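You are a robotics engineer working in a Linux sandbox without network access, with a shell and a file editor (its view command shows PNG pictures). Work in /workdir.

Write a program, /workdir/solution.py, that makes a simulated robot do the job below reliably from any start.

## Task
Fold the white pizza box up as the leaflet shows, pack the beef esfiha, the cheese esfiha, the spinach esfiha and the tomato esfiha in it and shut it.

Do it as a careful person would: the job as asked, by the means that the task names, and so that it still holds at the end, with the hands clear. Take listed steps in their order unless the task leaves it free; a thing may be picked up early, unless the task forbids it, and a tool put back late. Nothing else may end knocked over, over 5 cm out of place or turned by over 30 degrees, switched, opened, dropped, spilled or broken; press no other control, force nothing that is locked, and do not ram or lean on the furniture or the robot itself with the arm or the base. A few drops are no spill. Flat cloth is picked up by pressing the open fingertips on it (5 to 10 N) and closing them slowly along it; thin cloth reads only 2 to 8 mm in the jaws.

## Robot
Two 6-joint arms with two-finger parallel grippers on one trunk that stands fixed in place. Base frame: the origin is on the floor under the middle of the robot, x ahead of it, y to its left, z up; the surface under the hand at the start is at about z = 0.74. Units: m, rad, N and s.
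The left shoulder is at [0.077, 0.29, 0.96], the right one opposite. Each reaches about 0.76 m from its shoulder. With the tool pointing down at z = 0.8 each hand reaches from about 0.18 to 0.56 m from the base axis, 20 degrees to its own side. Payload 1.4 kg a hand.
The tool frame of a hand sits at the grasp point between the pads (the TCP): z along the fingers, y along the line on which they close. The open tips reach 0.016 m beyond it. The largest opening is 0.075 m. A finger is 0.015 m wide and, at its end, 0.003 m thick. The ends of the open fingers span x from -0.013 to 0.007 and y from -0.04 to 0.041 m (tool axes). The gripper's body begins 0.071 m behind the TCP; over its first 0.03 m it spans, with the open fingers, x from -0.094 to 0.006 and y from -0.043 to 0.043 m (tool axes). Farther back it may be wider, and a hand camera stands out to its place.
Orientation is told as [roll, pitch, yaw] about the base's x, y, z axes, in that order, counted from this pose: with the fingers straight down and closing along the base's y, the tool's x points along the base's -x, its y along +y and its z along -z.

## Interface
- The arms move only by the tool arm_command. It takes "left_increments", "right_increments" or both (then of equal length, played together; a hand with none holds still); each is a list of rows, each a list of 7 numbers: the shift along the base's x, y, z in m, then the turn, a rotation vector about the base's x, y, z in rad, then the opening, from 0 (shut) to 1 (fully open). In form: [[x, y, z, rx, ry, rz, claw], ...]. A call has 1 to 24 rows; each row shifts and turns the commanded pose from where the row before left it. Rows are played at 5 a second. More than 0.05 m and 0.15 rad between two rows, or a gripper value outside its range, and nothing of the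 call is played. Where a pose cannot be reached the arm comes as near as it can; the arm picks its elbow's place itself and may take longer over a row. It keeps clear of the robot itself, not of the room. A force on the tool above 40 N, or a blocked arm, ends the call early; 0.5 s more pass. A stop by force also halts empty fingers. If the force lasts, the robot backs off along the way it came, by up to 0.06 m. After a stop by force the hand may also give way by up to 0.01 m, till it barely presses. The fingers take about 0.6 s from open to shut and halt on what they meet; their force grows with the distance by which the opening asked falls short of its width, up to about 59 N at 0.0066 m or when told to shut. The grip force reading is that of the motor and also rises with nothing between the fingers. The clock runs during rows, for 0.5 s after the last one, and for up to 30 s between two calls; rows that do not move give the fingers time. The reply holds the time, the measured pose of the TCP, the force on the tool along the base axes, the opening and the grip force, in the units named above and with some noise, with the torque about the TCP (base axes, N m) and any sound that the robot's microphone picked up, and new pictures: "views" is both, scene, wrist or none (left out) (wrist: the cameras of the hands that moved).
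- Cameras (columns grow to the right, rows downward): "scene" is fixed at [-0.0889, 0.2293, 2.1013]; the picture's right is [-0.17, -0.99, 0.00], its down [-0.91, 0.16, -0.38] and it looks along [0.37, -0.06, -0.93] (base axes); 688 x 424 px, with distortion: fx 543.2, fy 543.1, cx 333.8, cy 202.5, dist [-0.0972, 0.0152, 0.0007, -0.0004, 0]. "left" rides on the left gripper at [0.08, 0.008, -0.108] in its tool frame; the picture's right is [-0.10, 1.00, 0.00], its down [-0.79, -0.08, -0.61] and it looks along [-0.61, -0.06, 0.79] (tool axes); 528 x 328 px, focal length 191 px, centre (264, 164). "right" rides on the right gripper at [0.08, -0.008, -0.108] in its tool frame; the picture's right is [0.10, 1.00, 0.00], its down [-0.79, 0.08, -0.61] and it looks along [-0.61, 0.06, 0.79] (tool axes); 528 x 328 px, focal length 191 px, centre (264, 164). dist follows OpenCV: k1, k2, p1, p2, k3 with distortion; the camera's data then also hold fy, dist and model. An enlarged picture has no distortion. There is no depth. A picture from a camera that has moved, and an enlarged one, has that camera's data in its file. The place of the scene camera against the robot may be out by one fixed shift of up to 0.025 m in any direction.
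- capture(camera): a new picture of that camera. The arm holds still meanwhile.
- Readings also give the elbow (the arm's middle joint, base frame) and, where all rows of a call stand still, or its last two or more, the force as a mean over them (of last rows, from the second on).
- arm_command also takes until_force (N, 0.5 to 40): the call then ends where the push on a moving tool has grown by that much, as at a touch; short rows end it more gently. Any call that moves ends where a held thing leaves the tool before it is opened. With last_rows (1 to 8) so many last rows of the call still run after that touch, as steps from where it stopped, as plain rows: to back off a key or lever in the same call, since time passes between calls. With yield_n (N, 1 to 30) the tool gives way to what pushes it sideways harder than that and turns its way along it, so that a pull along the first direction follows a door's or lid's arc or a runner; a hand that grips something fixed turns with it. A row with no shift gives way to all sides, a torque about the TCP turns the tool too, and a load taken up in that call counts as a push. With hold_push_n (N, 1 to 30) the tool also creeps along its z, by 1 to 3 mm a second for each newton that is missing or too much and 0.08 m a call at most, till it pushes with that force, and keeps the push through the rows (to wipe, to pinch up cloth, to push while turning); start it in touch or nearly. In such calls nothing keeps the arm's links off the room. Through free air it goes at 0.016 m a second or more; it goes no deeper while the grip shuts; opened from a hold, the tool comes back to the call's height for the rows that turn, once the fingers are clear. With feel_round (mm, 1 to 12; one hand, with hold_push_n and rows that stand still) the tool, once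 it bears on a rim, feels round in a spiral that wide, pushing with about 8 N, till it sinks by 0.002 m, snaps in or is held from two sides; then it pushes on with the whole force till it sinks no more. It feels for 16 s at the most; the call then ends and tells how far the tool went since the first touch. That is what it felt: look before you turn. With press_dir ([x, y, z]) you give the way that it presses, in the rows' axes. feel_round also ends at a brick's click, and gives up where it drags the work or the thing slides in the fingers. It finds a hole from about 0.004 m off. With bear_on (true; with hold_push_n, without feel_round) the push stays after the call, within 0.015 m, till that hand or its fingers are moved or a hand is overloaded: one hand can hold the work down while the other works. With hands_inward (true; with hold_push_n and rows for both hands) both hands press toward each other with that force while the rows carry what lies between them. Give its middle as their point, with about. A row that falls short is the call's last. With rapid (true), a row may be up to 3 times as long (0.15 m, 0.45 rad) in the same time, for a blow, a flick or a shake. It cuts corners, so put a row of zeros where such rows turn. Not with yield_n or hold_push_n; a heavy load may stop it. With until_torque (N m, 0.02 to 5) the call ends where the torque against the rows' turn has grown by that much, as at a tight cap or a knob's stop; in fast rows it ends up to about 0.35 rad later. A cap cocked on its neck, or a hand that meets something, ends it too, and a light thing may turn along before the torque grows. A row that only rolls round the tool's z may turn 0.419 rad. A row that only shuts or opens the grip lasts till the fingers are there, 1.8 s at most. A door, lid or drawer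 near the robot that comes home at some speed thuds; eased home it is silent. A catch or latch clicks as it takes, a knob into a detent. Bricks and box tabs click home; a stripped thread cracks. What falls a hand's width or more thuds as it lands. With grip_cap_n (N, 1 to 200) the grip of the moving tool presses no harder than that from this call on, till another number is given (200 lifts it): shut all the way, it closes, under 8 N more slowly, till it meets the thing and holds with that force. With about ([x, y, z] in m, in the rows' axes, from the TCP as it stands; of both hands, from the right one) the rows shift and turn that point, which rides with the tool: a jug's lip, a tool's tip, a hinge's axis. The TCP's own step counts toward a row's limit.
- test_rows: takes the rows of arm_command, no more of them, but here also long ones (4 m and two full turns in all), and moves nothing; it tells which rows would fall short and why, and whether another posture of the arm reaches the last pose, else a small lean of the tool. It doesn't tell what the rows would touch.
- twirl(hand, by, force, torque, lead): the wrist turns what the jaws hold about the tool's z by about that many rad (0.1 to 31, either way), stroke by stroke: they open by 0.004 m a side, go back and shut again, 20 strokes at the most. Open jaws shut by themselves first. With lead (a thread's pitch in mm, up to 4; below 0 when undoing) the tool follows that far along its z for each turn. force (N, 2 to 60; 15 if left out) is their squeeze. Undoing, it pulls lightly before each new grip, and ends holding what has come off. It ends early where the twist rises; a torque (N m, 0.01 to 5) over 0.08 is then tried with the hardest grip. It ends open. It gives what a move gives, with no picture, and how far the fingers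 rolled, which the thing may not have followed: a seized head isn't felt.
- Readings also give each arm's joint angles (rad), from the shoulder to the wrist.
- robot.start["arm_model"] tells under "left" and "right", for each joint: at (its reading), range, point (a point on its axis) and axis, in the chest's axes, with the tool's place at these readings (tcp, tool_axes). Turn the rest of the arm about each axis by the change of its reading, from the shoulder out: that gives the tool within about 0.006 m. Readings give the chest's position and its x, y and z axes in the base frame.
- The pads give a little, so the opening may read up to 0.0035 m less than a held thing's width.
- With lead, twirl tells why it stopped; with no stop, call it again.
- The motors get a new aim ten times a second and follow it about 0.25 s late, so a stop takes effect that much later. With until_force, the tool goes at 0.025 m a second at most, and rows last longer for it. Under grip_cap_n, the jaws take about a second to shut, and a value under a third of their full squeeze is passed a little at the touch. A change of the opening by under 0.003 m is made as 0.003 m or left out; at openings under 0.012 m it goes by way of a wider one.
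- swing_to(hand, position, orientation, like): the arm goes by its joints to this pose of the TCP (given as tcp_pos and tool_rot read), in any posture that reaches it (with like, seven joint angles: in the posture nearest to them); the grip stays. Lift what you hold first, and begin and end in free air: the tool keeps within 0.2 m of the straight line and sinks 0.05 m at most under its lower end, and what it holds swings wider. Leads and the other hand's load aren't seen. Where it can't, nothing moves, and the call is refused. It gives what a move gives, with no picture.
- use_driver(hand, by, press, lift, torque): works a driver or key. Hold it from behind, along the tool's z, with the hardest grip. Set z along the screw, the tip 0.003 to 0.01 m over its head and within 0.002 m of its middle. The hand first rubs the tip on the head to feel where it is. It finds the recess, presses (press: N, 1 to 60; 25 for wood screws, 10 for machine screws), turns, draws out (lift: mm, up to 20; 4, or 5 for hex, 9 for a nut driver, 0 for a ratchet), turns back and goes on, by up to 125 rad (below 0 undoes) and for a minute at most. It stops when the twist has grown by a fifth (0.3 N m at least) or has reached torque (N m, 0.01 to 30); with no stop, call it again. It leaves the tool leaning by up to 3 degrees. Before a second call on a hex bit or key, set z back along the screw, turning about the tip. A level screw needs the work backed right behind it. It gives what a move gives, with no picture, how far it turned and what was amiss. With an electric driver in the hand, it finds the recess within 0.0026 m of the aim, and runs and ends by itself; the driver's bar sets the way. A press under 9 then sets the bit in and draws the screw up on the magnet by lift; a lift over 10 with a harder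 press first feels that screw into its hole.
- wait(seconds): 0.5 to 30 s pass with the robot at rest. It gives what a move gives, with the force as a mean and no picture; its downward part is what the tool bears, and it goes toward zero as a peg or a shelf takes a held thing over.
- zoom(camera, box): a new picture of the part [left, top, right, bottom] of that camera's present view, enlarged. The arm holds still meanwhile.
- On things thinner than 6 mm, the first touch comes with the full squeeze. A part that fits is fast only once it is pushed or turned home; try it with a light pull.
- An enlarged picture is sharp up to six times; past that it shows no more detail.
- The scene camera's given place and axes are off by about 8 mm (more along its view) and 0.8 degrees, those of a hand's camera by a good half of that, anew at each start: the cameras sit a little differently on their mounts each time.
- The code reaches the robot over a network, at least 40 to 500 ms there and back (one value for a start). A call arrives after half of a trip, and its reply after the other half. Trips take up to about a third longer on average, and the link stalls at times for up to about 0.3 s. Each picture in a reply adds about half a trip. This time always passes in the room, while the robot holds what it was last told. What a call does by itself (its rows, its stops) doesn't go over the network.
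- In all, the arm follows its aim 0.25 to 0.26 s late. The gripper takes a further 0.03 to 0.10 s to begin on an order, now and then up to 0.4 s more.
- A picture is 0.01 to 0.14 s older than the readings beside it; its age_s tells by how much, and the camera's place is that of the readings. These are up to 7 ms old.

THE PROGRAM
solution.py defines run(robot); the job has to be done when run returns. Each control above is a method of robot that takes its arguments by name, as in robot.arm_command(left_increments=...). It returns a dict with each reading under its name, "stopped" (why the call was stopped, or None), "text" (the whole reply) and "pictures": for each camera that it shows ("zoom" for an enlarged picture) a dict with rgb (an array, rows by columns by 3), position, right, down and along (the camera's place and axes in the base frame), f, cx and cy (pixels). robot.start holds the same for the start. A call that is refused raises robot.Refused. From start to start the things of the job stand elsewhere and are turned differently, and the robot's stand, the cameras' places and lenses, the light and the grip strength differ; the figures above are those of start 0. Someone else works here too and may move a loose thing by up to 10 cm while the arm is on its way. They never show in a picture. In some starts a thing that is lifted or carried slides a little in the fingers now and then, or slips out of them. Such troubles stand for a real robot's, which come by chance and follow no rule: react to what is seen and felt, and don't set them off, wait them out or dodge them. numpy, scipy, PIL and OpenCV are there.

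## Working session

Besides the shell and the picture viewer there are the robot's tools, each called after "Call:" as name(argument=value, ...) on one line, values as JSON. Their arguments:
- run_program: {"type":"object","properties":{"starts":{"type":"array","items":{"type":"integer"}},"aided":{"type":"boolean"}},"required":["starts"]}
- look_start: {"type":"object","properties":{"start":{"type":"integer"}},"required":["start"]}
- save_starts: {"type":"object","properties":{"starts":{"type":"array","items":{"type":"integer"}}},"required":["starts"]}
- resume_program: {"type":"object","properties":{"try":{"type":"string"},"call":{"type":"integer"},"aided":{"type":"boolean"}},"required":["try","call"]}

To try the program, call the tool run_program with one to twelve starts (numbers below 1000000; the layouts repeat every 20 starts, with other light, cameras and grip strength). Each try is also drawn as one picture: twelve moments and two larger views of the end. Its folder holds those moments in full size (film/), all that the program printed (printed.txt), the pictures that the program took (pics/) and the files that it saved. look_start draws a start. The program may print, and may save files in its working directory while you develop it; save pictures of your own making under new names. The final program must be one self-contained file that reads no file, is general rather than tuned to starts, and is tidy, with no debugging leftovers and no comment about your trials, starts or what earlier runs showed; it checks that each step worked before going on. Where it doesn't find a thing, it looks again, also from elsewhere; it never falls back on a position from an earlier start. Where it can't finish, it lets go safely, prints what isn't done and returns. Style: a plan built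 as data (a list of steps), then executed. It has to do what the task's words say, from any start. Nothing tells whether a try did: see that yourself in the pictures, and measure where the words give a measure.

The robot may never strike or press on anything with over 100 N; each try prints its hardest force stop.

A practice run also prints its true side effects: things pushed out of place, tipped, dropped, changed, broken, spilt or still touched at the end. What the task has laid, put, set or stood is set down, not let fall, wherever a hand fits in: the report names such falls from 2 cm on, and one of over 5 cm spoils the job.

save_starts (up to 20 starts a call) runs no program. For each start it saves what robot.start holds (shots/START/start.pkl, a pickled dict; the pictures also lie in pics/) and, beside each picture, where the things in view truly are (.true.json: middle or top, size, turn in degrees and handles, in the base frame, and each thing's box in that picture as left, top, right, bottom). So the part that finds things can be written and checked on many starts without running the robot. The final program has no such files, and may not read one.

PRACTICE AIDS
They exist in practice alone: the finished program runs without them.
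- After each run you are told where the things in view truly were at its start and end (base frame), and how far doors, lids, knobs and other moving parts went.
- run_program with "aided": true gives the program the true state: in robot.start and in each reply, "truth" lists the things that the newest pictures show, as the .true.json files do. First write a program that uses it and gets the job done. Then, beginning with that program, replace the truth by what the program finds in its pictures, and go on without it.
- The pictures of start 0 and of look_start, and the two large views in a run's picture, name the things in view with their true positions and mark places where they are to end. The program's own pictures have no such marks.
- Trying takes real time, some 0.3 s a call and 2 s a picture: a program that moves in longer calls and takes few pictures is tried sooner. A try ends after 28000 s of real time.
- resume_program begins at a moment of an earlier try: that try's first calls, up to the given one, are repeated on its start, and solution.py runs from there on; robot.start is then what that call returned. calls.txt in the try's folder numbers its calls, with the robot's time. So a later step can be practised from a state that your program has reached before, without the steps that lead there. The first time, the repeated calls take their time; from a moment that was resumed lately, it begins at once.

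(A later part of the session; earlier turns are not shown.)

```bash
cd /workdir/dev; cat job.py
```

```text
from rig import *

CREASE = .34
BRACE = vec(.55, .55, 0)
FLAT = pose(p=UP * CARD / 2)
AHEAD = vec(0, -1, 0)
INSIDE = (-.055, -.025, 0, .025, .055)


def rest(angle):
    """Where a crease comes to rest after it has been bent this far."""
    return np.interp(angle, (12, 40, 90, 130, 170), (0, 16, 43, 70, 98))


def lowest_tip(R):
    """The corner of the fingertip that comes down first."""
    return TIP + np.clip(-R[..., 2, :1] * .05, -.006, .006) * vec(1, 0, 0)


def edgewise(heading, flip):
    """A hand that lies in the flat card's plane, pointing this way, with a finger on either face."""
    return spin(UP, heading) @ np.c_[(0, 1, 0), UP, (1, 0, 0)] @ spin(UP, 180 * flip)


def free_edge(name, states):
    """In each state, in the box's axes: the middle of a panel's free edge, the way out to it and the way in which it folds."""
    _, hinge, axis, outline = PANELS[name]
    out = np.cross(UP, axis)
    T = np.array([panel_poses(FLAT, state)[name] for state in states])
    reach = ((outline - hinge[:2]) @ out[:2]).max() - (.003 if name == 'inner' else 0)
    return apply(T, hinge + out * reach), T[:, :3, :3] @ out, T[:, :3, 2]


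def outer_face(name, states, reach):
    """In each state, in the box's axes: the place on a panel's outer face this far from its hinge, the way in which it folds and the way out along it."""
    _, hinge, axis, _ = PANELS[name]
    T = np.array([panel_poses(FLAT, state)[name] for state in states])
    along = T[:, :3, :3] @ np.cross(UP, axis)
    return apply(T, hinge - UP * CARD / 2) + along * np.reshape(reach, (-1, 1)), T[:, :3, 2], along


class Grasp:
    """Ways to set a hand across a hinge of the flat card: a place along it, either way round, tilted across it and along it."""

    def __init__(self, name, along, flip, wedge, lean):
        self.name, self.along, self.flip, self.wedge, self.lean = name, *(np.asarray(a)[..., None] for a in (along, flip, wedge, lean))
        self.axis = PANELS[name][2]
        self.out = np.cross(UP, self.axis)

    def attitude(self, wedge, lean=None):
        return spin(self.axis, -wedge) @ spin(self.out, self.lean if lean is None else lean) @ np.c_[-self.axis, self.out, -UP] @ spin(UP, 180 * self.flip)

    def finger(self, outward):
        """The point of a fingertip that lies this far outward from the middle of the jaws."""
        return lowest_tip(self.attitude(self.wedge)) + ((1 - 2 * self.flip) * outward)[..., None] * vec(0, 1, 0)

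    def pushing(self, states, depth, outward=WIDE / 2, wedge=None):
        """Poses in which a fingertip, so deep past the panel's edge, holds it in these states: the outer finger's pad, or the inner one's back."""
        wedge = self.wedge if wedge is None else wedge
        edge, radial, normal = free_edge(self.name, states)
        angle = np.degrees(np.arctan2(radial[:, 2], radial @ self.out) + 1) % 360 - np.degrees(1)
        face = spin(self.axis, np.maximum(angle, 90 - wedge + 11 * (outward <= 0))) @ self.out
        tips = edge - normal * CARD / 2 - np.asarray(depth)[..., None] * face + self.along[..., None] * self.axis
        return placed(self.attitude(wedge), self.finger(outward), tips)

    def level(self):
        return Grasp(self.name, *(a[..., 0] for a in (self.along, self.flip, self.wedge, 0 * self.lean)))


class Hands(Rig):
    """What the hands can do with the card."""

    def holds(self, h, us, vs, cloud, force):
        """The ways in which a hand can press on the card, with their cost."""
        spots = grid(us, vs)
        at = apply(self.world.base, np.c_[spots, np.full(len(spots), CARD / 2)])
        to = at.mean(0) - self.world.chain[h].points[0]
        heading = np.degrees(np.arctan2(to[1], to[0]))
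        g = grid(np.arange(-105, 106, 35), (0, 12, 24, 34, 42, 50), (-75, -50, -25, 0, 25, 50, 75))
        g = g[(g[:, 1] > 0) | (g[:, 2] == 0)]
        R = down(heading + g[:, 0], g[:, 1], heading + g[:, 2])
        T = placed(R, lowest_tip(R), at[:, None]).reshape(-1, 4, 4)
        cost = ((g[:, 1] / 70) ** 2 + .1 * (((spots - spots.mean(0)) / (np.ptp(spots, axis=0) / 2)) ** 2).sum(1, keepdims=True)).ravel()
        S = self.stance(h, T, 0, force)
        cost += squeeze(S.reach, .015) + squeeze(S.body, .012)
        keep = np.argsort(cost)[:1200]
        S = self.stance(h, T[keep], 0, force)
        return S, cost[keep] + squeeze(S.gap_to_things(cloud), .012)

    def pair(self, h, paths, cost, grip, us, vs, states, push=NONE):
        """Picks one of a working hand's paths, and a pose for the other hand to hold the card down meanwhile, in line with the push."""
        push = self.world.base[:3, :3] @ push
        forces = np.outer(np.arange(paths.shape[1]) < 2, push)
        S = self.stance(h, paths, grip, forces)
        cost = cost + squeeze(S.reach.min(1), .012) + squeeze(np.minimum(S.body.min(1), self.stance(h, paths[:, 0], grip, -UP * 8).body + .006), .01)
        cost += squeeze(S.gap_to_things(cKDTree(self.things), tips=1).min(1), .015)
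        if push.any():
            J = self.world.chain[h].jacobian(S.q[:, 0], apply(paths[:, 0], TIP) - unit(push) * WIDE / 2)[:, :3]
            lift = (J * J[:, 2:] * (1 / STIFFNESS + FLEX)).sum(-1)
            cost += np.maximum(lift @ unit(push) / lift[:, 2], 0) ** 2
        holds, hold_cost = self.holds(other(h), us, vs, self.cloud(*states), -UP * 24 - push * BRACE)
        best = np.inf, 0, 0
        for i in np.argsort(cost)[:40]:
            if cost[i] + hold_cost.min() < best[0]:
                total = cost[i] + hold_cost + squeeze(holds.gap_to_arm(self.stance(h, paths[i], grip, forces)), .02)
                total += np.cross(apply(holds.T, TIP) - apply(paths[i, 0], TIP), push)[:, 2] ** 2
                best = min(best, (total.min(), i, total.argmin()))
        return best[0], best[1], holds.T[best[2]]

    def feel(self, h, T, point, level=TABLE):
        """Lowers a point of the hand onto a level surface to learn how high the hand truly is."""
        W, ch = self.world, self.world.chain[h]
        lever = ch.jacobian(ch.solve(T)[0], apply(T, point))[2] ** 2
        give, flex = (lever / STIFFNESS).sum(), lever @ FLEX
        T = moved(T, UP * (level + .003 - apply(T, point)[2]))
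        for depth in np.arange(0, .014 + 14 * give, max(4 * give, .001)):
            self.go(h, T, force=-UP * depth / give)
            at, read = apply(W.tool(h), point), self.last[h + '_force'][2]
            borne = ((at[2] - level - .003 + depth) / give + read) / 2
            if depth and (borne > 6 and read < 2 * borne - 4 or read > 12):
                too_high = at[2] + max(borne, read) * flex - level
                self.trace('felt', h, point, vec(depth / give, borne, too_high * 1000))
                return W.touched(h, at, too_high, .0005 + 2.5 * flex)
        raise Trouble('the table is not where it was seen')

    def begin(self, h, T, grip, hold, force):
        """Brings a hand to where it starts its work, and has the other one press the card down."""
        self.travel(**{other(h): (moved(hold, UP * .015), 0), h: (T, grip)})
        self.hold(other(h), hold, force)
        self.see(h)

    def hold(self, h, T, force):
        self.feel(h, T, lowest_tip(T[:3, :3]), TABLE + CARD)
        self.play({h: [(T, None, -UP * force * share) for share in (.2, .4, .6, .8, .9, 1)]})
        self.holding[h] = -UP * force, BRACE

    def local(self, h):
        """The true pose of a tool in the box's axes."""
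        return inv(self.in_world(np.eye(4))) @ self.tool(h)

    def let_go(self, h, away=UP * .015):
        T, push = self.goal[h], self.push[h]
        self.holding.pop(h, None)
        self.play({h: [(T, None, push * share) for share in (.6, .3, 0)] + [(moved(T, away), None, NONE)]})

    def path(self, poses, forces=NONE, grips=None):
        """Poses and forces, given in the box's axes, as a path to play."""
        poses = self.in_world(poses.reshape(-1, 4, 4))
        return list(zip(poses, np.broadcast_to(grips, len(poses)), np.broadcast_to(forces, (len(poses), 3)) @ self.world.base[:3, :3].T))

    def work(self, h, poses, forces=NONE, grips=None, **kw):
        """Takes a hand through poses and forces given in the box's axes, while the holding hand leans against it."""
        paths = {h: self.path(poses, forces, grips)}
        if other(h) in self.holding:
            force, share = self.holding[other(h)]
            paths[other(h)] = [(self.goal[other(h)], None, force - push * share) for _, _, push in paths[h]]
        self.play(paths, **kw)

    def prise(self, h, grasp, states, push, lever):
        """Lifts a flat panel: one corner of a fingertip raises its cut edge a little by friction, and the other corner is rolled under it."""
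        edge, radial, normal = free_edge(grasp.name, states)
        edge, side = edge - normal * CARD / 2 + grasp.along * grasp.axis, np.sign(grasp.lean)
        corner = TIP + (1 - 2 * grasp.flip) * vec(side[0] * .006, WIDE / 2, 0)
        lifts = np.maximum(CREASE / lever - push * radial[:, 2], 0)

        def poses(at, lean, yaw):
            return placed(spin(UP, side * yaw) @ grasp.attitude(grasp.wedge, side * lean), corner, at)

        def where():
            return apply(self.local(h), corner)
        outside, full = poses(edge[0] + grasp.out * .007, 0, 8)[0], abs(grasp.lean[0])
        self.work(h, moved(outside, UP * .008))
        self.feel(h, self.in_world(outside), corner + (1 - 2 * grasp.flip) * vec(0, .003, 0))
        self.work(h, moved(outside, UP * .0007 - np.outer((0, 3, 7, 7, 7, 7, 7, 7), grasp.out / 1000)), np.outer((0, 0, 0, .2, .4, .6, .8, 1), -grasp.out * push) - UP)
        self.trace('in', h, corner, '')
        legs = [(edge[0] + UP * z, [0], [8], lifts[0] * share) for z, share in ((.003, .2), (.0045, .3), (.005, .3))]
        legs += [(edge[0] + UP * .005, full * vec(.3, .65, 1, 1, 1), [8, 8, 8, 2, -4], lifts[0] * .3)]
        legs += [(at, [full], [-4], lift) for at, lift in zip(edge[1:], lifts[1:])]
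        lag = 0
        for at, lean, yaw, lift in legs:
            self.work(h, poses(at + UP * lag, vec(*lean), vec(*yaw)), UP * lift - grasp.out * push)
            miss = where() - at
            self.trace('prise', h, corner, np.round(miss * 1000, 1))
            lag = np.clip(lag - .8 * miss[2], -.006, .015)
            if miss @ grasp.out < -.02:
                self.work(h, poses(at + UP * .03, full, 0))
                raise Trouble('the edge slipped off the finger')

    def trace(self, *a):
        pass


class Job(Hands):
    def fold_over(self, name, most, alongs, vs, hands):
        """Prises up a flat panel and takes it so far over that it springs back to upright."""
        W, lever = self.world, np.ptp(PANELS[name][3][:, 0])
        g = grid(alongs, (0, 1), (5, 10, 15), (-15, 15))
        angles = np.linspace(12, most, 24)
        states = [{name: a} for a in angles]
        depth, grips = np.interp(angles, (12, 45), (.005, lever / 4)), np.interp(angles, (30, 90), (WIDE, .026))
        ways = Grasp(name, *g.T)
        paths = self.in_world(np.concatenate([ways.level().pushing([{}], 0), ways.pushing(states, depth, grips / 2)[:, [0, 5, 10, 15, 20, 23]]], 1))
        cost = .3 * (g[:, 0] / .1) ** 2 + ((g[:, 2] - 12) / 20) ** 2
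        plans = [(*self.pair(h, paths, cost, .05, ways.out[0] * vec(-.005, .01, .025), vs, states[12::5], -ways.out * 13), h) for h in hands]
        cost, i, hold, h = min(plans, key=lambda plan: plan[0])
        self.trace('plan', None, None, (h, [round(float(p[0]), 2) for p in plans], g[i] * (1000, 1, 1, 1), apply(inv(W.base) @ hold, TIP)[:2] * 1000))
        grasp = Grasp(name, *g[i])
        self.begin(h, moved(paths[i, 0], W.base[:3, :3] @ grasp.out * .008 + UP * .035), WIDE, hold, 26)
        self.prise(h, grasp, [{name: a} for a in (0, 11, 17, 24, 31, 37)], 13, lever)
        self.work(h, moved(self.local(h), np.outer((0, 0, 0, .012), grasp.out)), np.outer((.6, .3, 0, 0), -grasp.out * 13))
        _, radial, normal = free_edge(name, states)
        poses = grasp.pushing(states, depth, grips / 2)
        forces = normal * np.interp(angles, (12, 30, 130, 150), (0, 7, 7, 11))[:, None] - radial * np.interp(angles, (12, 20, 60), (0, 4, 0))[:, None]
        self.work(h, moved(poses[0], grasp.out * .01 - UP * .002))
        self.work(h, poses, forces, grips)
        self.trace('over', h, grasp.finger(vec(grips[-1] / 2))[0], '')
        self.call('wait', seconds=1)
        self.work(h, poses[:8:-1], forces[:8:-1] * np.linspace(1, 0, len(poses) - 9)[:, None], grips[:8:-1])
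        self.work(h, moved(poses[9], UP * .035))
        self.let_go(other(h))
        W.doubt(.002, .5, **{name: (rest(most), 6)}, **{k: (-15, 12) for k in FOLDS if PANELS[k][0] == name})
        self.see(h)

    def raise_side(self, name):
        self.fold_over(name, 150, (-.05, -.025, 0, .025, .05), (-.06, -.03, 0, .03, .06), HANDS)

    def crease_wing(self, name):
        self.fold_over(name, 160, np.sign(PANELS[name][1][0]) * vec(.025, .01, -.01, -.03), (.175, .19, .205, .22, .24), ['left'])

    def slide(self, name, target):
        """Takes the box by a standing wall and slides it to a new place."""
        W = self.world
        _, hinge, axis, _ = PANELS[name]
        g = grid((0, 1), (-.04, 0, .04), (-40, -20, 0, 20, 40))
        R = Grasp(name, *g.T[[1, 0]], 0 * g[:, 0], g[:, 2]).attitude(np.zeros((len(g), 1)))[:, 0]
        grasps = placed(R, TIP, hinge - np.cross(UP, axis) * .0035 * (name == 'front') + g[:, 1:2] * axis + UP * .024)
        shift = inv(W.base) @ target
        way = pose(rot(np.outer(np.linspace(0, 1, 5), rotvec(shift[:3, :3]))), np.outer(np.linspace(0, 1, 5), shift[:3, 3]))
        paths, best = self.in_world(way @ grasps[:, None]), (np.inf,)
        for h in HANDS:
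            S = self.stance(h, np.concatenate([moved(paths[:, [0, -1]], UP * .05), paths], 1), .04)
            cost = (g[:, 2] / 60) ** 2 + (g[:, 1] / .1) ** 2 + squeeze(S.reach.min(1), .02) + squeeze(S.body.min(1), .02)
            best = min(best, (cost.min(), cost.argmin(), h))
        cost, i, h = best
        self.trace('plan', None, None, (cost, h, g[i]))
        self.travel(**{other(h): (PARK[other(h)], None), h: (moved(paths[i, 0], UP * .045), .04)})
        self.see(h)
        self.work(h, np.array([grasps[i]] * 2))
        self.work(h, np.array([grasps[i]] * 6), grips=0, grip_cap_n=25)
        self.trace('pinched', h, TIP, self.last[h + '_opening'] * 1000)
        held = inv(self.tool(h)) @ W.base
        self.play({h: [(moved(T, UP * .003), None, NONE) for T in paths[i]] + [(paths[i, -1], None, NONE)]}, step=.012, turn=.06)
        now = self.tool(h) @ held
        W.base = box_pose(*now[:2, 3], np.arctan2(now[1, 0], now[0, 0]))
        self.play({h: [(paths[i, -1], .04, NONE)] * 3 + [(moved(paths[i, -1], UP * .05), None, NONE)]}, grip_cap_n=200)
        W.doubt(.004, 2)
        self.see(h)

    def twist(self, name, tip, heading, leans, firsts, lasts, us, vs, ends={}):
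        """Pinches a panel and twists it about its hinge, while the folds that carry it go to their ends."""
        W, (parent, hinge, axis, _) = self.world, PANELS[name]

        def poses(ways, shares, ends=ends, back=False):
            flip, lean, first, last = ways.T
            first = rest(last) if back else first + W.angles[name]
            carrier = np.array([panel_poses(FLAT, {**W.angles, **{k: W.angles[k] + (a - W.angles[k]) * t for k, a in ends.items()}})[parent] for t in shares])
            turn = turn_about(hinge, axis, np.radians(first[:, None] + np.outer(last - first, shares)))
            return carrier @ turn @ placed(edgewise(heading + lean, flip), TIP, vec(*tip, 0))[:, None]
        g, shares, away = grid((0, 1), leans, firsts, lasts), np.linspace(0, 1, 7), pose(p=-UP * .05)
        paths = self.in_world(np.concatenate([poses(g, [0]) @ away, poses(g, [0], back=True) @ away, poses(g, shares)], 1))
        cost = (g[:, 1] / 50) ** 2 + ((g[:, 2] - firsts[0]) / 40) ** 2 + (lasts[0] - g[:, 3]) / 10
        cost += squeeze(self.stance('left', self.in_world(poses(g, shares, {})), .003).gap_to_things(self.cloud(leave=[name]), .045).min(1), .003)
        plans = [(*self.pair(h, paths, cost, .003, us, vs, [{name: lasts[0]}]), h) for h in HANDS]
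        cost, i, hold, h = min(plans, key=lambda plan: plan[0])
        self.trace('plan', None, None, (h, [round(float(p[0]), 2) for p in plans], g[i], apply(inv(W.base) @ hold, TIP)[:2] * 1000))
        path, back = poses(g[i:i + 1], np.linspace(0, 1, 15))[0], poses(g[i:i + 1], np.linspace(1, 0, 7), back=True)[0]
        swing = apply(panel_poses(FLAT, W.angles)[name], vec(*tip, 0)) - apply(path[0], TIP)
        over, grip = moved(path[0], swing / 2), .034 + np.linalg.norm(swing)
        self.begin(h, self.in_world(over @ away), grip, hold, 18)
        self.work(h, np.array([over, path[0], path[0], path[0]]), grips=(grip, .012, 0, 0))
        self.trace('pinched', h, TIP, self.last[h + '_opening'] * 1000)
        self.work(h, np.r_[path, path[[-1] * 5]])
        self.trace('twisted', h, TIP, '')
        self.work(h, back)
        self.work(h, back[-1], grips=.025)
        self.work(h, back[-1] @ away)
        self.let_go(other(h))
        W.doubt(.003, .7, **{name: (rest(g[i, 3]), 8), **{k: (None, 4) for k in lineage(parent)}})
        self.see(h)

    def fold_ear(self, name):
        W, (s, end) = self.world, np.sign(PANELS[name][1][:2])
        vs = [-.055, 0, .055] + [-.175, -.125] * bool(W.angles['front'] < 10) + [.19, .25] * bool(W.angles['lid'] + W.angles['back'] < 10)
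        self.twist(name, (s * .118, end * .128), 90 + s * 90, (-24, -12, 0, 12, 24), (-10, 5, 20), (161, 153, 135) if end > 0 else (152, 146, 135), (-.055, 0, .055), vs)

    def crease_flap(self):
        self.twist('flap', (0, .343), -90, (-45, -30, -15, 0, 15, 30, 45), (0,), (125, 115), INSIDE, INSIDE, {'back': 15})

    def raise_lid(self):
        """Prises up the end of the lid and takes it up until the back wall stands."""
        W, h = self.world, 'left'
        # back, lid, flap, tilt of the hand (degrees), depth (mm), push on the face and toward the box (N)
        rise = vec((1, .5, 0, 25, 4, .5, 5), (1.5, 1, 0, 42, 7, .5, 4), (3, 2.5, 0, 42, 18, 1, 3), (8, 7, 1, 42, 22, 1.5, 0), (20, 10, 1, 42, 22, 1.5, 0),
                   (35, 9, 1, 42, 22, 1.5, 0), (50, 9, 1, 40, 22, 1.5, 0), (65, 9, 1, 38, 22, 1.5, 0), (80, 9, 1, 35, 22, 1.5, 0), (90, 15, 2, 35, 22, 2, 0),
                   (90, 30, 2, 35, 22, 2, 0))
        states = [dict(zip(('back', 'lid', 'flap'), row)) for row in rise]
        g = grid((-.04, 0, .04), (0, 1), (5, 10, 15), (-15, 15))
        ways = Grasp('flap', *g.T)
        paths = self.in_world(np.concatenate([ways.level().pushing([{}], 0), ways.pushing(states, rise[:, 4] / 1000, wedge=rise[:, 3])], 1))
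        cost, i, hold = self.pair(h, paths, .3 * (g[:, 0] / .1) ** 2 + ((g[:, 2] - 12) / 20) ** 2, WIDE, INSIDE, INSIDE, states[-3:], -ways.out * 6)
        self.trace('plan', None, None, (cost, g[i] * (1000, 1, 1, 1), apply(inv(W.base) @ hold, TIP)[:2] * 1000))
        grasp = Grasp('flap', *g[i])
        self.begin(h, moved(paths[i, 0], W.base[:3, :3] @ grasp.out * .008 + UP * .035), WIDE, hold, 22)
        self.prise(h, grasp, [{}], 8, .27)
        poses = grasp.pushing(states, rise[:, 4] / 1000, wedge=rise[:, 3])
        forces = free_edge('flap', states)[2] * rise[:, 5:6] - np.outer(rise[:, 6], grasp.out)
        for k in range(len(poses)):
            self.work(h, poses[k], forces[k])
            self.trace('rise', h, TIP, np.round((self.local(h) - poses[k])[1:3, 3] * 1000))
        self.work(h, np.r_[poses[:4:-1], moved(poses[5], vec((0, .03, 0), (0, .09, .04)))])
        self.let_go(other(h))
        W.doubt(.002, .5, back=(44, 5), lid=(9, 6), flap=(0, 3))
        self.see(h)

    def roll_front(self):
        """Raises the front wall and rolls its end over the ears with one finger, then pinches the double wall till its tabs take."""
        W, h = self.world, 'right'
        # front, top, inner, tilt of the hand (degrees), depth or opening (mm), push on the face and toward the box (N)
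        rise = vec((3, 2, 1, 25, 4, 1, 7), (4, 3, 2, 42, 7, 1, 6), (8, 6, 5, 42, 18, 1.5, 5), (14, 8, 7, 42, 20, 3.5, 1), (25, 8, 7, 42, 20, 3.5, 0),
                   (40, 7, 6, 40, 20, 3, 0), (55, 5, 5, 35, 20, 3, 0), (70, 5, 5, 28, 20, 3, 0), (90, 6, 6, 20, 18, 4, 0))
        roll = vec((40, 0, 0, 30, 52, 0, 0), (65, 3, 3, 30, 52, 2, 0), (90, 6, 6, 28, 52, 4, 0), (91, 20, 10, 26, 52, 7, 0), (91, 40, 8, 24, 54, 6, 0),
                   (91, 60, 8, 22, 56, 6, 0), (91, 80, 8, 20, 56, 6, 0), (90, 90, 15, 16, 52, 7, 0), (90, 90, 30, 10, 44, 7, 0), (90, 90, 45, 4, 36, 6, 0),
                   (90, 90, 60, 0, 27, 4, 0), (90, 90, 75, 0, 18, 2, 0), (90, 90, 90, 0, 10, 0, 0))

        def states(table):
            return [dict(zip(('front', 'top', 'inner'), row)) for row in table]

        def forces(table):
            return free_edge('inner', states(table))[2] * table[:, 5:6] + np.outer(table[:, 6], (0, 1, 0))

        def rising(grasp):
            return grasp.pushing(states(rise), rise[:, 4] / 1000, wedge=rise[:, 3])

        def rolling(flip, lean):
            return Grasp('inner', 0 * flip, flip, 0 * flip, lean).pushing(states(roll), .012, -roll[:, 4] / 2000 - .002 * (roll[:, 3] > 12), roll[:, 3])
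        g = grid((-.02, 0, .02), (0, 1), (5, 10, 15), (-15, 15), (-20, -10, 0, 10, 20))
        ways = Grasp('inner', *g.T[:4])
        paths = self.in_world(np.concatenate([ways.level().pushing([{}], 0), rising(ways)[:, [1, 5, 8]], rolling(g[:, 1], g[:, 4])[:, ::2]], 1))
        cost = .3 * (g[:, 0] / .1) ** 2 + ((g[:, 2] - 12) / 20) ** 2 + (g[:, 4] / 40) ** 2
        cost, i, hold = self.pair(h, paths, cost, .05, (-.05, -.025, 0, .025, .05), (0, .02, .04, .06), states(roll)[2::4], -ways.out * 10)
        self.trace('plan', None, None, (cost, g[i] * (1000, 1, 1, 1, 1), apply(inv(W.base) @ hold, TIP)[:2] * 1000))
        grasp = Grasp('inner', *g[i, :4])
        self.begin(h, moved(paths[i, 0], W.base[:3, :3] @ grasp.out * .008 + UP * .035), WIDE, hold, 26)
        self.prise(h, grasp, [{}], 10, .1)
        poses = rising(grasp)
        for k in range(len(poses)):
            self.work(h, poses[k], forces(rise)[k])
            self.trace('rise', h, TIP, np.round((self.local(h) - poses[k])[1:3, 3] * 1000))
        self.work(h, np.r_[poses[:4:-1], moved(poses[5], vec((0, -.02, 0), (0, -.09, 0)))])
        poses = rolling(g[i, 1], g[i, 4])
        self.work(h, moved(poses[0], grasp.out * .05), grips=roll[0, 4] / 1000)
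        for k in range(len(poses)):
            self.work(h, poses[k], forces(roll)[k], roll[k, 4] / 1000)
            self.trace('roll', h, TIP, (np.round((self.local(h) - poses[k])[1:3, 3] * 1000), self.last[h + '_opening'], self.last[h + '_finger_force']))
        self.heard.clear()
        self.work(h, np.array([poses[-1]] * 6), grips=0)
        for cap in (40, 24, 17, 13, 10, 8):
            self.work(h, np.array([poses[-1]] * 3), -UP * (10 if cap > 30 else 20), grip_cap_n=cap)
            self.trace('down', h, TIP, (cap, self.last[h + '_opening'] * 1000, self.last[h + '_finger_force']))
        self.work(h, poses[-1])
        self.work(h, poses[-1], grips=.03, grip_cap_n=200)
        self.work(h, moved(poses[-1], UP * .06))
        self.let_go(other(h))
        W.doubt(.002, .5, front=(90, 5), top=(90, 5), inner=(90, 5), fearN=(90, 2), fearF=(90, 2), sideN=(90, 2), sideF=(90, 2))
        self.see(h)

    def pointing(self, h, hinge, tips, tilts, grip, outward):
        """Poses that bring a fingertip to these places, the hand pointing inward across a hinge and leaning as suits the arm."""
        g = grid((0, 1), (-30, -20, -10, 0, 10, 20, 30))
        grasp = Grasp(hinge, 0 * g[:, 0], g[:, 0], 45 + 0 * g[:, 0], g[:, 1])
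        poses = placed(grasp.attitude(tilts + 0 * g[:, :1]), grasp.finger(vec(outward)), tips)
        S = self.stance(h, self.in_world(np.concatenate([moved(poses[:, :1], grasp.out * .05), poses], 1)), grip)
        cost = (g[:, 1] / 30) ** 2 + squeeze(S.reach.min(1), .02) + squeeze(S.body.min(1), .02) + squeeze(S.gap_to_things(cKDTree(self.things), 1).min(1), .02)
        self.trace('plan', None, None, (cost.min(), g[cost.argmin()]))
        return poses[cost.argmin()]

    def lower_lid(self):
        """The left hand brings the lid over and ends astride the back edge, while the right one backs the front wall."""
        W = self.world
        # back, lid, tilt of the hand (degrees), fingertip from the hinge (mm), push on the face and toward the hinge (N)
        over = vec((W.angles['back'], W.angles['lid'], 55, 165, 0, 0), (45, 10, 55, 165, .6, 0), (56, 12, 55, 160, .9, .3), (62, 13, 55, 125, 1.2, .6),
                   (68, 14, 55, 90, 1.8, .9), (74, 15, 55, 65, 2.5, 1.2), (84, 17, 52, 55, 3.2, 1), (90, 22, 50, 55, 4, 0), (90, 32, 47, 55, 5, 0),
                   (90, 45, 43, 55, 5, 0), (90, 58, 40, 55, 5, 0), (90, 70, 37, 55, 4.5, 0))
        tips, normal, along = outer_face('lid', [dict(back=a, lid=b) for a, b in over[:, :2]], over[:, 3] / 1000)
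        left, right = self.pointing('left', 'lid', tips, over[:, 2], .07, -.036), self.pointing('right', 'front', vec((0, -.0985, .028)), vec(45), 0, 0)[0]
        self.travel(right=(self.in_world(moved(right, AHEAD * .025 + UP * .01)), 0), left=(self.in_world(moved(left[0], -AHEAD * .05 - UP * .005)), .07))
        self.see('right')
        self.work('right', moved(right, np.outer((.015, .005, .001), AHEAD)))
        self.holding['right'] = NONE, vec(.8, .8, 0)
        self.work('left', moved(left[0], np.outer((.05, .025), -AHEAD) - UP * .005))
        self.work('left', left, normal * over[:, 4:5] - along * over[:, 5:6], step=.012)
        self.trace('over', 'left', TIP, np.round((self.local('left') - left[-1])[1:3, 3] * 1000))
        self.let_go('right', W.base[:3, :3] @ AHEAD * .03)
        W.doubt(.003, 1, back=(90, 1), lid=(72, 4))

    def tuck_flap(self):
        """With the left hand astride the back edge, the right one bends the flap in, takes it down past the front wall and presses the lid home."""
        W = self.world
        astride, push = inv(self.in_world(np.eye(4))) @ self.goal['left'], self.push['left'] @ W.base[:3, :3]
        right = self.pointing('right', 'front', vec((0, -.1, .09), (0, -.08, .05)), vec(45), 0, 0)[0]
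        tip = inv(right) @ vec(0, -.1, .09, 1)
        self.work('right', moved(right, vec((0, -.04, -.03), (0, -.025, .01))))
        self.see('right')
        lid, flap = W.angles['lid'], W.angles['flap']
        # lid, flap (degrees), push on the flap (N)
        tuck = vec((lid, flap, 0), (lid, 82, 2), (lid, 94, 4), (lid, 106, 6), (lid / 2 + 39, 106, 6), (78, 106, 6), (81, 105, 6), (84, 104, 6))
        tips, normal, _ = outer_face('flap', [dict(back=90, lid=a, flap=b) for a, b in tuck[:, :2]], .028)
        poses, forces, lag = placed(right[:3, :3], tip[:3], tips), normal * tuck[:, 2:], NONE
        lower = moved(astride, np.outer(tuck[:, 0] - lid, -UP) * .055 * DEG)
        self.work('right', moved(poses[0], AHEAD * .008))
        lag = (moved(poses[0], AHEAD * .008) - self.local('right'))[:3, 3] * UP
        for pose_, force, left in zip(poses, forces, lower):
            self.play({'right': self.path(moved(pose_, lag), force), 'left': self.path(left, push - force * (0, .8, 0))})
            miss = (self.local('right') - pose_)[:3, 3]
            self.trace('tuck', 'right', TIP, (np.round(miss[1:] * 1000), np.round((self.local('left') - left)[1:3, 3] * 1000)))
            lag = np.clip(lag - miss * (0, .7, .7), (0, -.01, -.005), (0, .015, .005))
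        fade = vec(.7, .4, 0, 0)[:, None]
        self.play({'right': self.path(moved(poses[-1], lag * fade + np.outer((0, 0, 0, .025), AHEAD + UP * .6)), forces[-1] * fade),
                   'left': self.path(lower[[-1] * 4], push - UP * 3 - forces[-1] * (0, .8, 0) * fade)})
        self.trace('free', 'right', TIP, '')
        home = placed(right[:3, :3], tip[:3], vec(0, -.068, .051))
        self.work('right', moved(home, vec((0, -.04, .045), (0, 0, .04))))
        self.work('right', moved(home, np.outer((.02, .01, 0, 0, 0), UP)), np.outer((1, 3, 5, 8, 11), -UP))
        self.trace('home', 'right', TIP, '')
        self.let_go('left', W.base[:3, :3] @ vec(0, .02, .04))
        self.trace('home', 'right', TIP, '')
        self.let_go('right', UP * .05)
        self.trace('home', 'right', TIP, '')
        W.doubt(.004, 1.5, back=(89, 3), lid=(88, 5), flap=(90, 4))
        self.see('right')

    def see(self, *cameras):
        return self.look(*cameras)
```

```bash
cd /workdir/dev; cat space.py rig.py
```

```text
from world import *

TIP = vec(0, 0, .016)
WIDE = .075
NONE = vec(0, 0, 0)
STIFFNESS = vec(165, 305, 280, 15.5, 14, 10)
# Balls (link, x, y, z, radius in mm) that stand for an upright arm and its hand; those off the middle plane come in pairs.
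BALLS = [(1, 0, 0, 0, 56), (1, 0, 0, 90, 42), (1, 0, 0, 180, 42), (2, -1, 0, 270, 71), (2, -51, 0, 351, 42), (2, -55, 0, 448, 35),
         (2, -59, 0, 509, 50), (3, -122, 0, 558, 34), (3, -125, 0, 592, 33), (3, -139, 15, 579, 19), (4, -64, 0, 573, 32), (4, -63, 0, 595, 33),
         (5, -42, 0, -95, 26), (5, -45, 32, -70, 20), (5, -90, 57, -59, 6), (5, 0, 57, -61, 8), (5, -95, 12, -82, 6), (5, 86, 0, -120, 16),
         (5, 41, 0, -114, 8), (6, -53, 23, -51, 7), (6, -20, 6, -30, 12), (6, -1, 3, 0, 10)]
BALLS = np.array([(j, x, s * y, z, r) for j, x, y, z, r in BALLS for s in ((1, -1) if y else (1,))]) / (1, 1000, 1000, 1000, 1000)
LINK, RADIUS = BALLS[:, 0].astype(int), BALLS[:, 4]
PLATFORM = vec(-.3, -.424, .798), vec(.139, .424, .85), .024


def other(h):
    return HANDS[h == 'left']


def hand_points(opening, step=.011):
    """Points on the skin of a hand, in tool coordinates."""
    pts = []
    for part in hand_shapes(opening):
        for a, b, c in part[ConvexHull(part).simplices]:
            n = int(max(np.linalg.norm(e) for e in (a - b, b - c, c - a)) / step) + 1
            pts += [a + (b - a) * i / n + (c - a) * j / n for i in range(n + 1) for j in range(n + 1 - i)]
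    pts = np.array(pts)
    return pts[np.unique(np.round(pts / step), axis=0, return_index=True)[1]]


def _card_points(step=.005):
    pts = {}
    for name, (_, _, _, outline) in PANELS.items():
        lo, hi = outline.min(0) + 1e-4, outline.max(0) - 1e-4
        flat = grid(*[np.linspace(a, b, int((b - a) / step) + 2) for a, b in zip(lo, hi)], [0])
        pts[name] = flat[inside(outline, flat)]
    return pts


CARD_POINTS = _card_points()


def card_cloud(base, angles, leave=()):
    poses = panel_poses(base, angles)
    return np.vstack([apply(poses[k], pts) for k, pts in CARD_POINTS.items() if k not in leave])


def pressing(world, h, q, force):
    """The joint angles to ask for so that the soft arm truly stands at q and there presses with its fingertips."""
    ch, told = world.chain[h], world.command_for(h, q)
    if force.any():
        told += (ch.jacobian(q, apply(ch.forward(q), TIP))[..., :3, :] * force[..., None]).sum(-2) / STIFFNESS
    return told


class Stance:
    """An arm at some true tool poses (or true joint angles): how much room it has there, in m."""

    def __init__(self, world, h, T=None, opening=0., q=None, force=NONE):
        ch = world.chain[h]
        q, spare = ch.solve(T) if q is None else (q, np.inf)
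        told = pressing(world, h, q, force)
        self.q, self.T, self.opening = q, ch.forward(q), opening
        limits = .1 * np.minimum(told - ch.range[:, 0], ch.range[:, 1] - told).min(-1)
        self.reach = np.minimum(np.minimum(spare, ch.solve(ch.forward(told))[1]), limits)
        F = ch.frames(np.stack([q, told]))
        links = [f @ inv(upright) @ pose(p=ch.stack[1]) for f, upright in zip(F, ch.upright[:5])] + [F[5] @ ch.tool] * 2
        balls = BALLS[:, 1:4] + np.outer((LINK == 6) * np.sign(BALLS[:, 2]), (0, opening / 2, 0))
        self.balls = np.concatenate([apply(link, balls[LINK == j]) for j, link in enumerate(links)], -2)
        wrist, r = self.balls[..., LINK > 2, :], RADIUS[LINK > 2]
        platform = np.linalg.norm(wrist - np.clip(wrist, *PLATFORM[:2]), axis=-1) - PLATFORM[2]
        shoulder = np.linalg.norm(wrist[..., None, :] - self.balls[..., None, :2, :], axis=-1) - RADIUS[:2]
        pedestal = np.linalg.norm(wrist - np.clip(wrist, ch.points[0] * (1, 1, 0) + UP * .87, ch.points[0] * (1, 1, 0) + UP), axis=-1) - .048
        self.body = (np.minimum(np.minimum(platform, pedestal), shoulder.min(-1)) - r).min((0, -1)) - .004
        self.own = np.minimum(self.reach, self.body)

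    def gap_to_arm(self, arm):
        """The least gap to the other arm, over all of that arm's poses."""
        gaps = []
        for mine, theirs in zip(self.balls, arm.balls):
            b = theirs.reshape(-1, 3)
            d = np.sqrt(np.maximum(dot(mine, mine)[..., None] + dot(b, b) - 2 * mine @ b.T, 0))
            gaps.append(((d - np.resize(RADIUS, len(b))).min(-1) - RADIUS).min(-1))
        return np.minimum(*gaps) - .005

    def gap_to_things(self, cloud, tips=.025, most=.03):
        """The least gap to a cloud of points and, but for the fingertips, to the table."""
        skin = hand_skin(round(self.opening, 3))
        pts = apply(self.T, skin)
        gap = (pts[..., skin[:, 2] < TIP[2] - tips, 2] - TABLE - CARD).min(-1, initial=most)
        arm, r = self.balls[0][..., (LINK > 1) & (LINK < 5), :], RADIUS[(LINK > 1) & (LINK < 5)]
        gap = np.minimum(gap, (arm[..., 2] - r - TABLE).min(-1))
        if cloud.n:
            gap = np.minimum(gap, cloud.query(pts, distance_upper_bound=most)[0].min(-1) - .003)
            gap = np.minimum(gap, (cloud.query(arm, distance_upper_bound=.1)[0] - r).min(-1))
        return np.minimum(gap, most)


hand_skin = lru_cache(None)(hand_points)


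def squeeze(gap, wanted):
    """A cost that rises as a gap falls under what is wanted, steeply once it is gone."""
    return np.maximum(1 - gap / wanted, 0) ** 2 + np.maximum(-gap, 0) * 1000
from space import *
import re

FLEX = vec(.06, .06, .06, .5, .5, .5) * DEG
PARK = {'left': pose(down(20), [.27, .45, .98]), 'right': pose(down(-20), [.27, -.42, .96])}


class Trouble(Exception):
    pass


class Rig:
    """Moves the hands to true poses and keeps the world model up to date."""

    def __init__(self, robot):
        self.robot, self.last = robot, robot.start
        self.world = World(robot.start)
        self.aim = {h: read_pose(robot.start, h) for h in HANDS}
        self.goal = {h: self.aim[h].copy() for h in HANDS}
        self.grip = dict.fromkeys(HANDS, WIDE)
        self.push = dict.fromkeys(HANDS, vec(0, 0, 0))
        self.things = np.zeros((0, 3))
        self.heard, self.holding = [], {}

    def call(self, name, **kw):
        reply = getattr(self.robot, name)(**kw)
        if 'left_tcp_pos' in reply:
            self.last = reply
            self.world.note(reply)
        self.heard += re.findall(r'click', ' '.join(re.findall(r'heard:.*', reply['text'])))
        return reply

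    def rebase(self, h):
        self.aim[h], self.goal[h], self.push[h] = self.world.read[h].copy(), self.world.tool(h), vec(0, 0, 0)

    def command(self, h, T, force):
        ch = self.world.chain[h]
        return ch.forward(np.clip(pressing(self.world, h, ch.solve(T)[0], force), *(ch.range + (.015, -.015)).T))

    def play(self, paths, step=.03, turn=.12, carrying=False, **kw):
        """paths: hand -> list of (true pose, opening or None, force), played together."""
        rows, leg_of = {h: [] for h in paths}, []
        for k, points in enumerate(zip(*paths.values())):
            legs = {}
            for h, (T, grip, force) in zip(paths, points):
                aim, grip = self.command(h, T, vec(*force)), self.grip[h] if grip is None else grip
                legs[h] = aim[:3, 3] - self.aim[h][:3, 3], rotvec(aim[:3, :3] @ self.aim[h][:3, :3].T), self.grip[h], grip
                self.aim[h], self.goal[h], self.grip[h], self.push[h] = aim, T, grip, vec(*force)
            n = int(max(max(np.linalg.norm(s) / step, np.linalg.norm(r) / turn) for s, r, _, _ in legs.values())) + 1
            leg_of += [k] * n
            for h, (s, r, g0, g1) in legs.items():
                rows[h] += [[*(s / n).tolist(), *(r / n).tolist(), float(np.clip((g0 + (g1 - g0) * (i + 1) / n) / WIDE, 0, 1))] for i in range(n)]
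        for i in range(0, len(leg_of), 24):
            reply = self.call('arm_command', **{h + '_increments': r[i:i + 24] for h, r in rows.items()}, **kw)
            short = re.findall(r'(left|right) hand out of reach.*?row (\d+).*?short by ([\d.]+) m', reply['text'])
            if reply['stopped'] or any(float(m) + np.linalg.norm(np.sum(rows[h][i:i + 24][int(k):] + [[0] * 7], 0)[:3]) > .009 for h, k, m in short):
                why = reply['stopped'] or 'a pose is out of reach'
                at = re.search(r'row (\d+)', why)
                at = min(i + (int(at[1]) - 1 if at else 23), len(leg_of) - 1)
                for h in rows:
                    self.rebase(h)
                    self.grip[h] = rows[h][at][6] * WIDE
                if carrying or 'left the tool' not in why:
                    raise Trouble(why)
                return self.play({h: path[leg_of[at]:] for h, path in paths.items()}, step, turn, **kw)

    def go(self, h, T, grip=None, force=NONE, **kw):
        self.play({h: [(T, grip, force)]}, **kw)

    def tool(self, h):
        """The true pose of a tool, with the bending of the links under its load."""
        ch, T = self.world.chain[h], self.world.tool(h)
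        J = ch.jacobian(ch.solve(T)[0], apply(T, TIP))
        bend = -J @ (FLEX * (self.push[h] @ J[:3]))
        return placed(rot(bend[3:]) @ T[:3, :3], TIP, apply(T, TIP) + bend[:3])

    def stance(self, h, T=None, grip=None, force=NONE):
        return Stance(self.world, h, self.goal[h] if T is None else T, self.grip[h] if grip is None else grip, force=force)

    def cloud(self, *states, leave=()):
        """What stands up from the table: the card as it is and in these other states, and the other things."""
        W = self.world
        pts = np.vstack([card_cloud(W.base, {**W.angles, **state}, leave) for state in ({},) + states] + [self.things])
        return cKDTree(pts[pts[:, 2] > TABLE + 2 * CARD])

    def route(self, h, start, T, grip, arm):
        """Poses that lead from start to T (up, over by the joints, down) past the other arm, or None."""
        ch, cloud = self.world.chain[h], self.cloud()
        ends = []
        for end in (start, T):
            home = unit((ch.points[0] - end[:3, 3]) * (1, 1, 0))
            steps = [(0, 0)] + [(up, back) for up in (.03, .065, .11, .17, .25) for back in (0, .3, .7)]
            shifts = np.array([up * (UP + back * home) for up, back in steps])
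            S = Stance(self.world, h, moved(end, shifts), grip)
            room = np.minimum(S.own, S.gap_to_arm(arm))
            if end is T and room[0] < -.006:
                return None
            free = room > min(room[0], .003) - .003
            free[0] = S.gap_to_things(cloud, tips=-1)[0] > .02
            ends.append([(S.T[i], S.q[i], np.linalg.norm(shifts[i]) + steps[i][1] * .1, room[i]) for i in np.flatnonzero(free)])
        park = ch.solve(PARK[h])[0]
        ways = [(ca + cb + .3 * len(via), [qa] + via + [qb], min(ra, rb)) for _, qa, ca, ra in ends[0] for _, qb, cb, rb in ends[1] for via in ([], [park])]
        best = np.inf, None
        for cost, stops, room in sorted(ways, key=lambda way: way[0])[:120]:
            if cost > best[0]:
                break
            q = np.vstack([np.linspace(p, r, int((np.abs(r - p) / (.07, .07, .1, .13, .13, .14)).max()) + 2)[1:] for p, r in zip(stops, stops[1:])])
            S = Stance(self.world, h, None, grip, np.r_[stops[:1], q])
            gap = min(S.body.min(), S.gap_to_arm(arm).min())
            if gap > min(room, .005) - .003:
                things = S.gap_to_things(cloud, tips=-1).min()
                cost += squeeze(max(gap, 0), .02) * .2 + squeeze(things, .02)
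                if things > .003 and cost < best[0]:
                    best = cost, list(S.T) + [T]
        return best[1]

    def travel(self, **targets):
        """Takes hands to (pose, opening), one after the other, parking one or both in between where they would meet."""
        parks = [[]] + [[(h, (PARK[h], None)) for h in hands] for hands in (HANDS[:1], HANDS[1:], HANDS, HANDS[::-1])]
        for moves in [park + list(targets.items())[::order] for park in parks for order in (1, -1)[:len(targets)]]:
            at, grips, paths = dict(self.goal), dict(self.grip), []
            for h, (T, grip) in moves:
                grip = grips[h] if grip is None else grip
                path = self.route(h, at[h], T, max(grips[h], grip), self.stance(other(h), at[other(h)], grips[other(h)]))
                if path is None or self.push[h].any():
                    break
                paths.append({h: [(p, grip if i else None, NONE) for i, p in enumerate(path)]})
                at[h], grips[h] = T, grip
            else:
                for path in paths:
                    self.play(path, step=.049, turn=.149)
                return
        raise Trouble('no clear way for the hands')

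    def picture(self, camera):
        return self.world.view(camera, self.call('capture', camera=camera)['pictures'][camera])

    def look(self, *cameras, tries=1):
        self.call('wait', seconds=.5)
        for h in HANDS:
            off = np.r_[(self.world.read[h] - self.aim[h])[:3, 3], rotvec(self.world.read[h][:3, :3] @ self.aim[h][:3, :3].T)]
            if not self.push[h].any():
                self.aim[h] = nudged(self.aim[h], off * np.clip(np.linalg.norm(off * (1, 1, 1, .2, .2, .2)) / .008, .2, 1))
        fit = self.world.fit([self.picture(c) for c in cameras], tries)
        if fit.share > .5:
            self.world.accept(fit)
        return fit

    def in_world(self, T):
        """Poses given in the box's axes (z from the table) as poses in the base frame."""
        return moved(self.world.base, -UP * CARD / 2) @ T

    def at(self, u, v, z, R, point=TIP):
        return self.in_world(placed(R, point, vec(u, v, z)))
```

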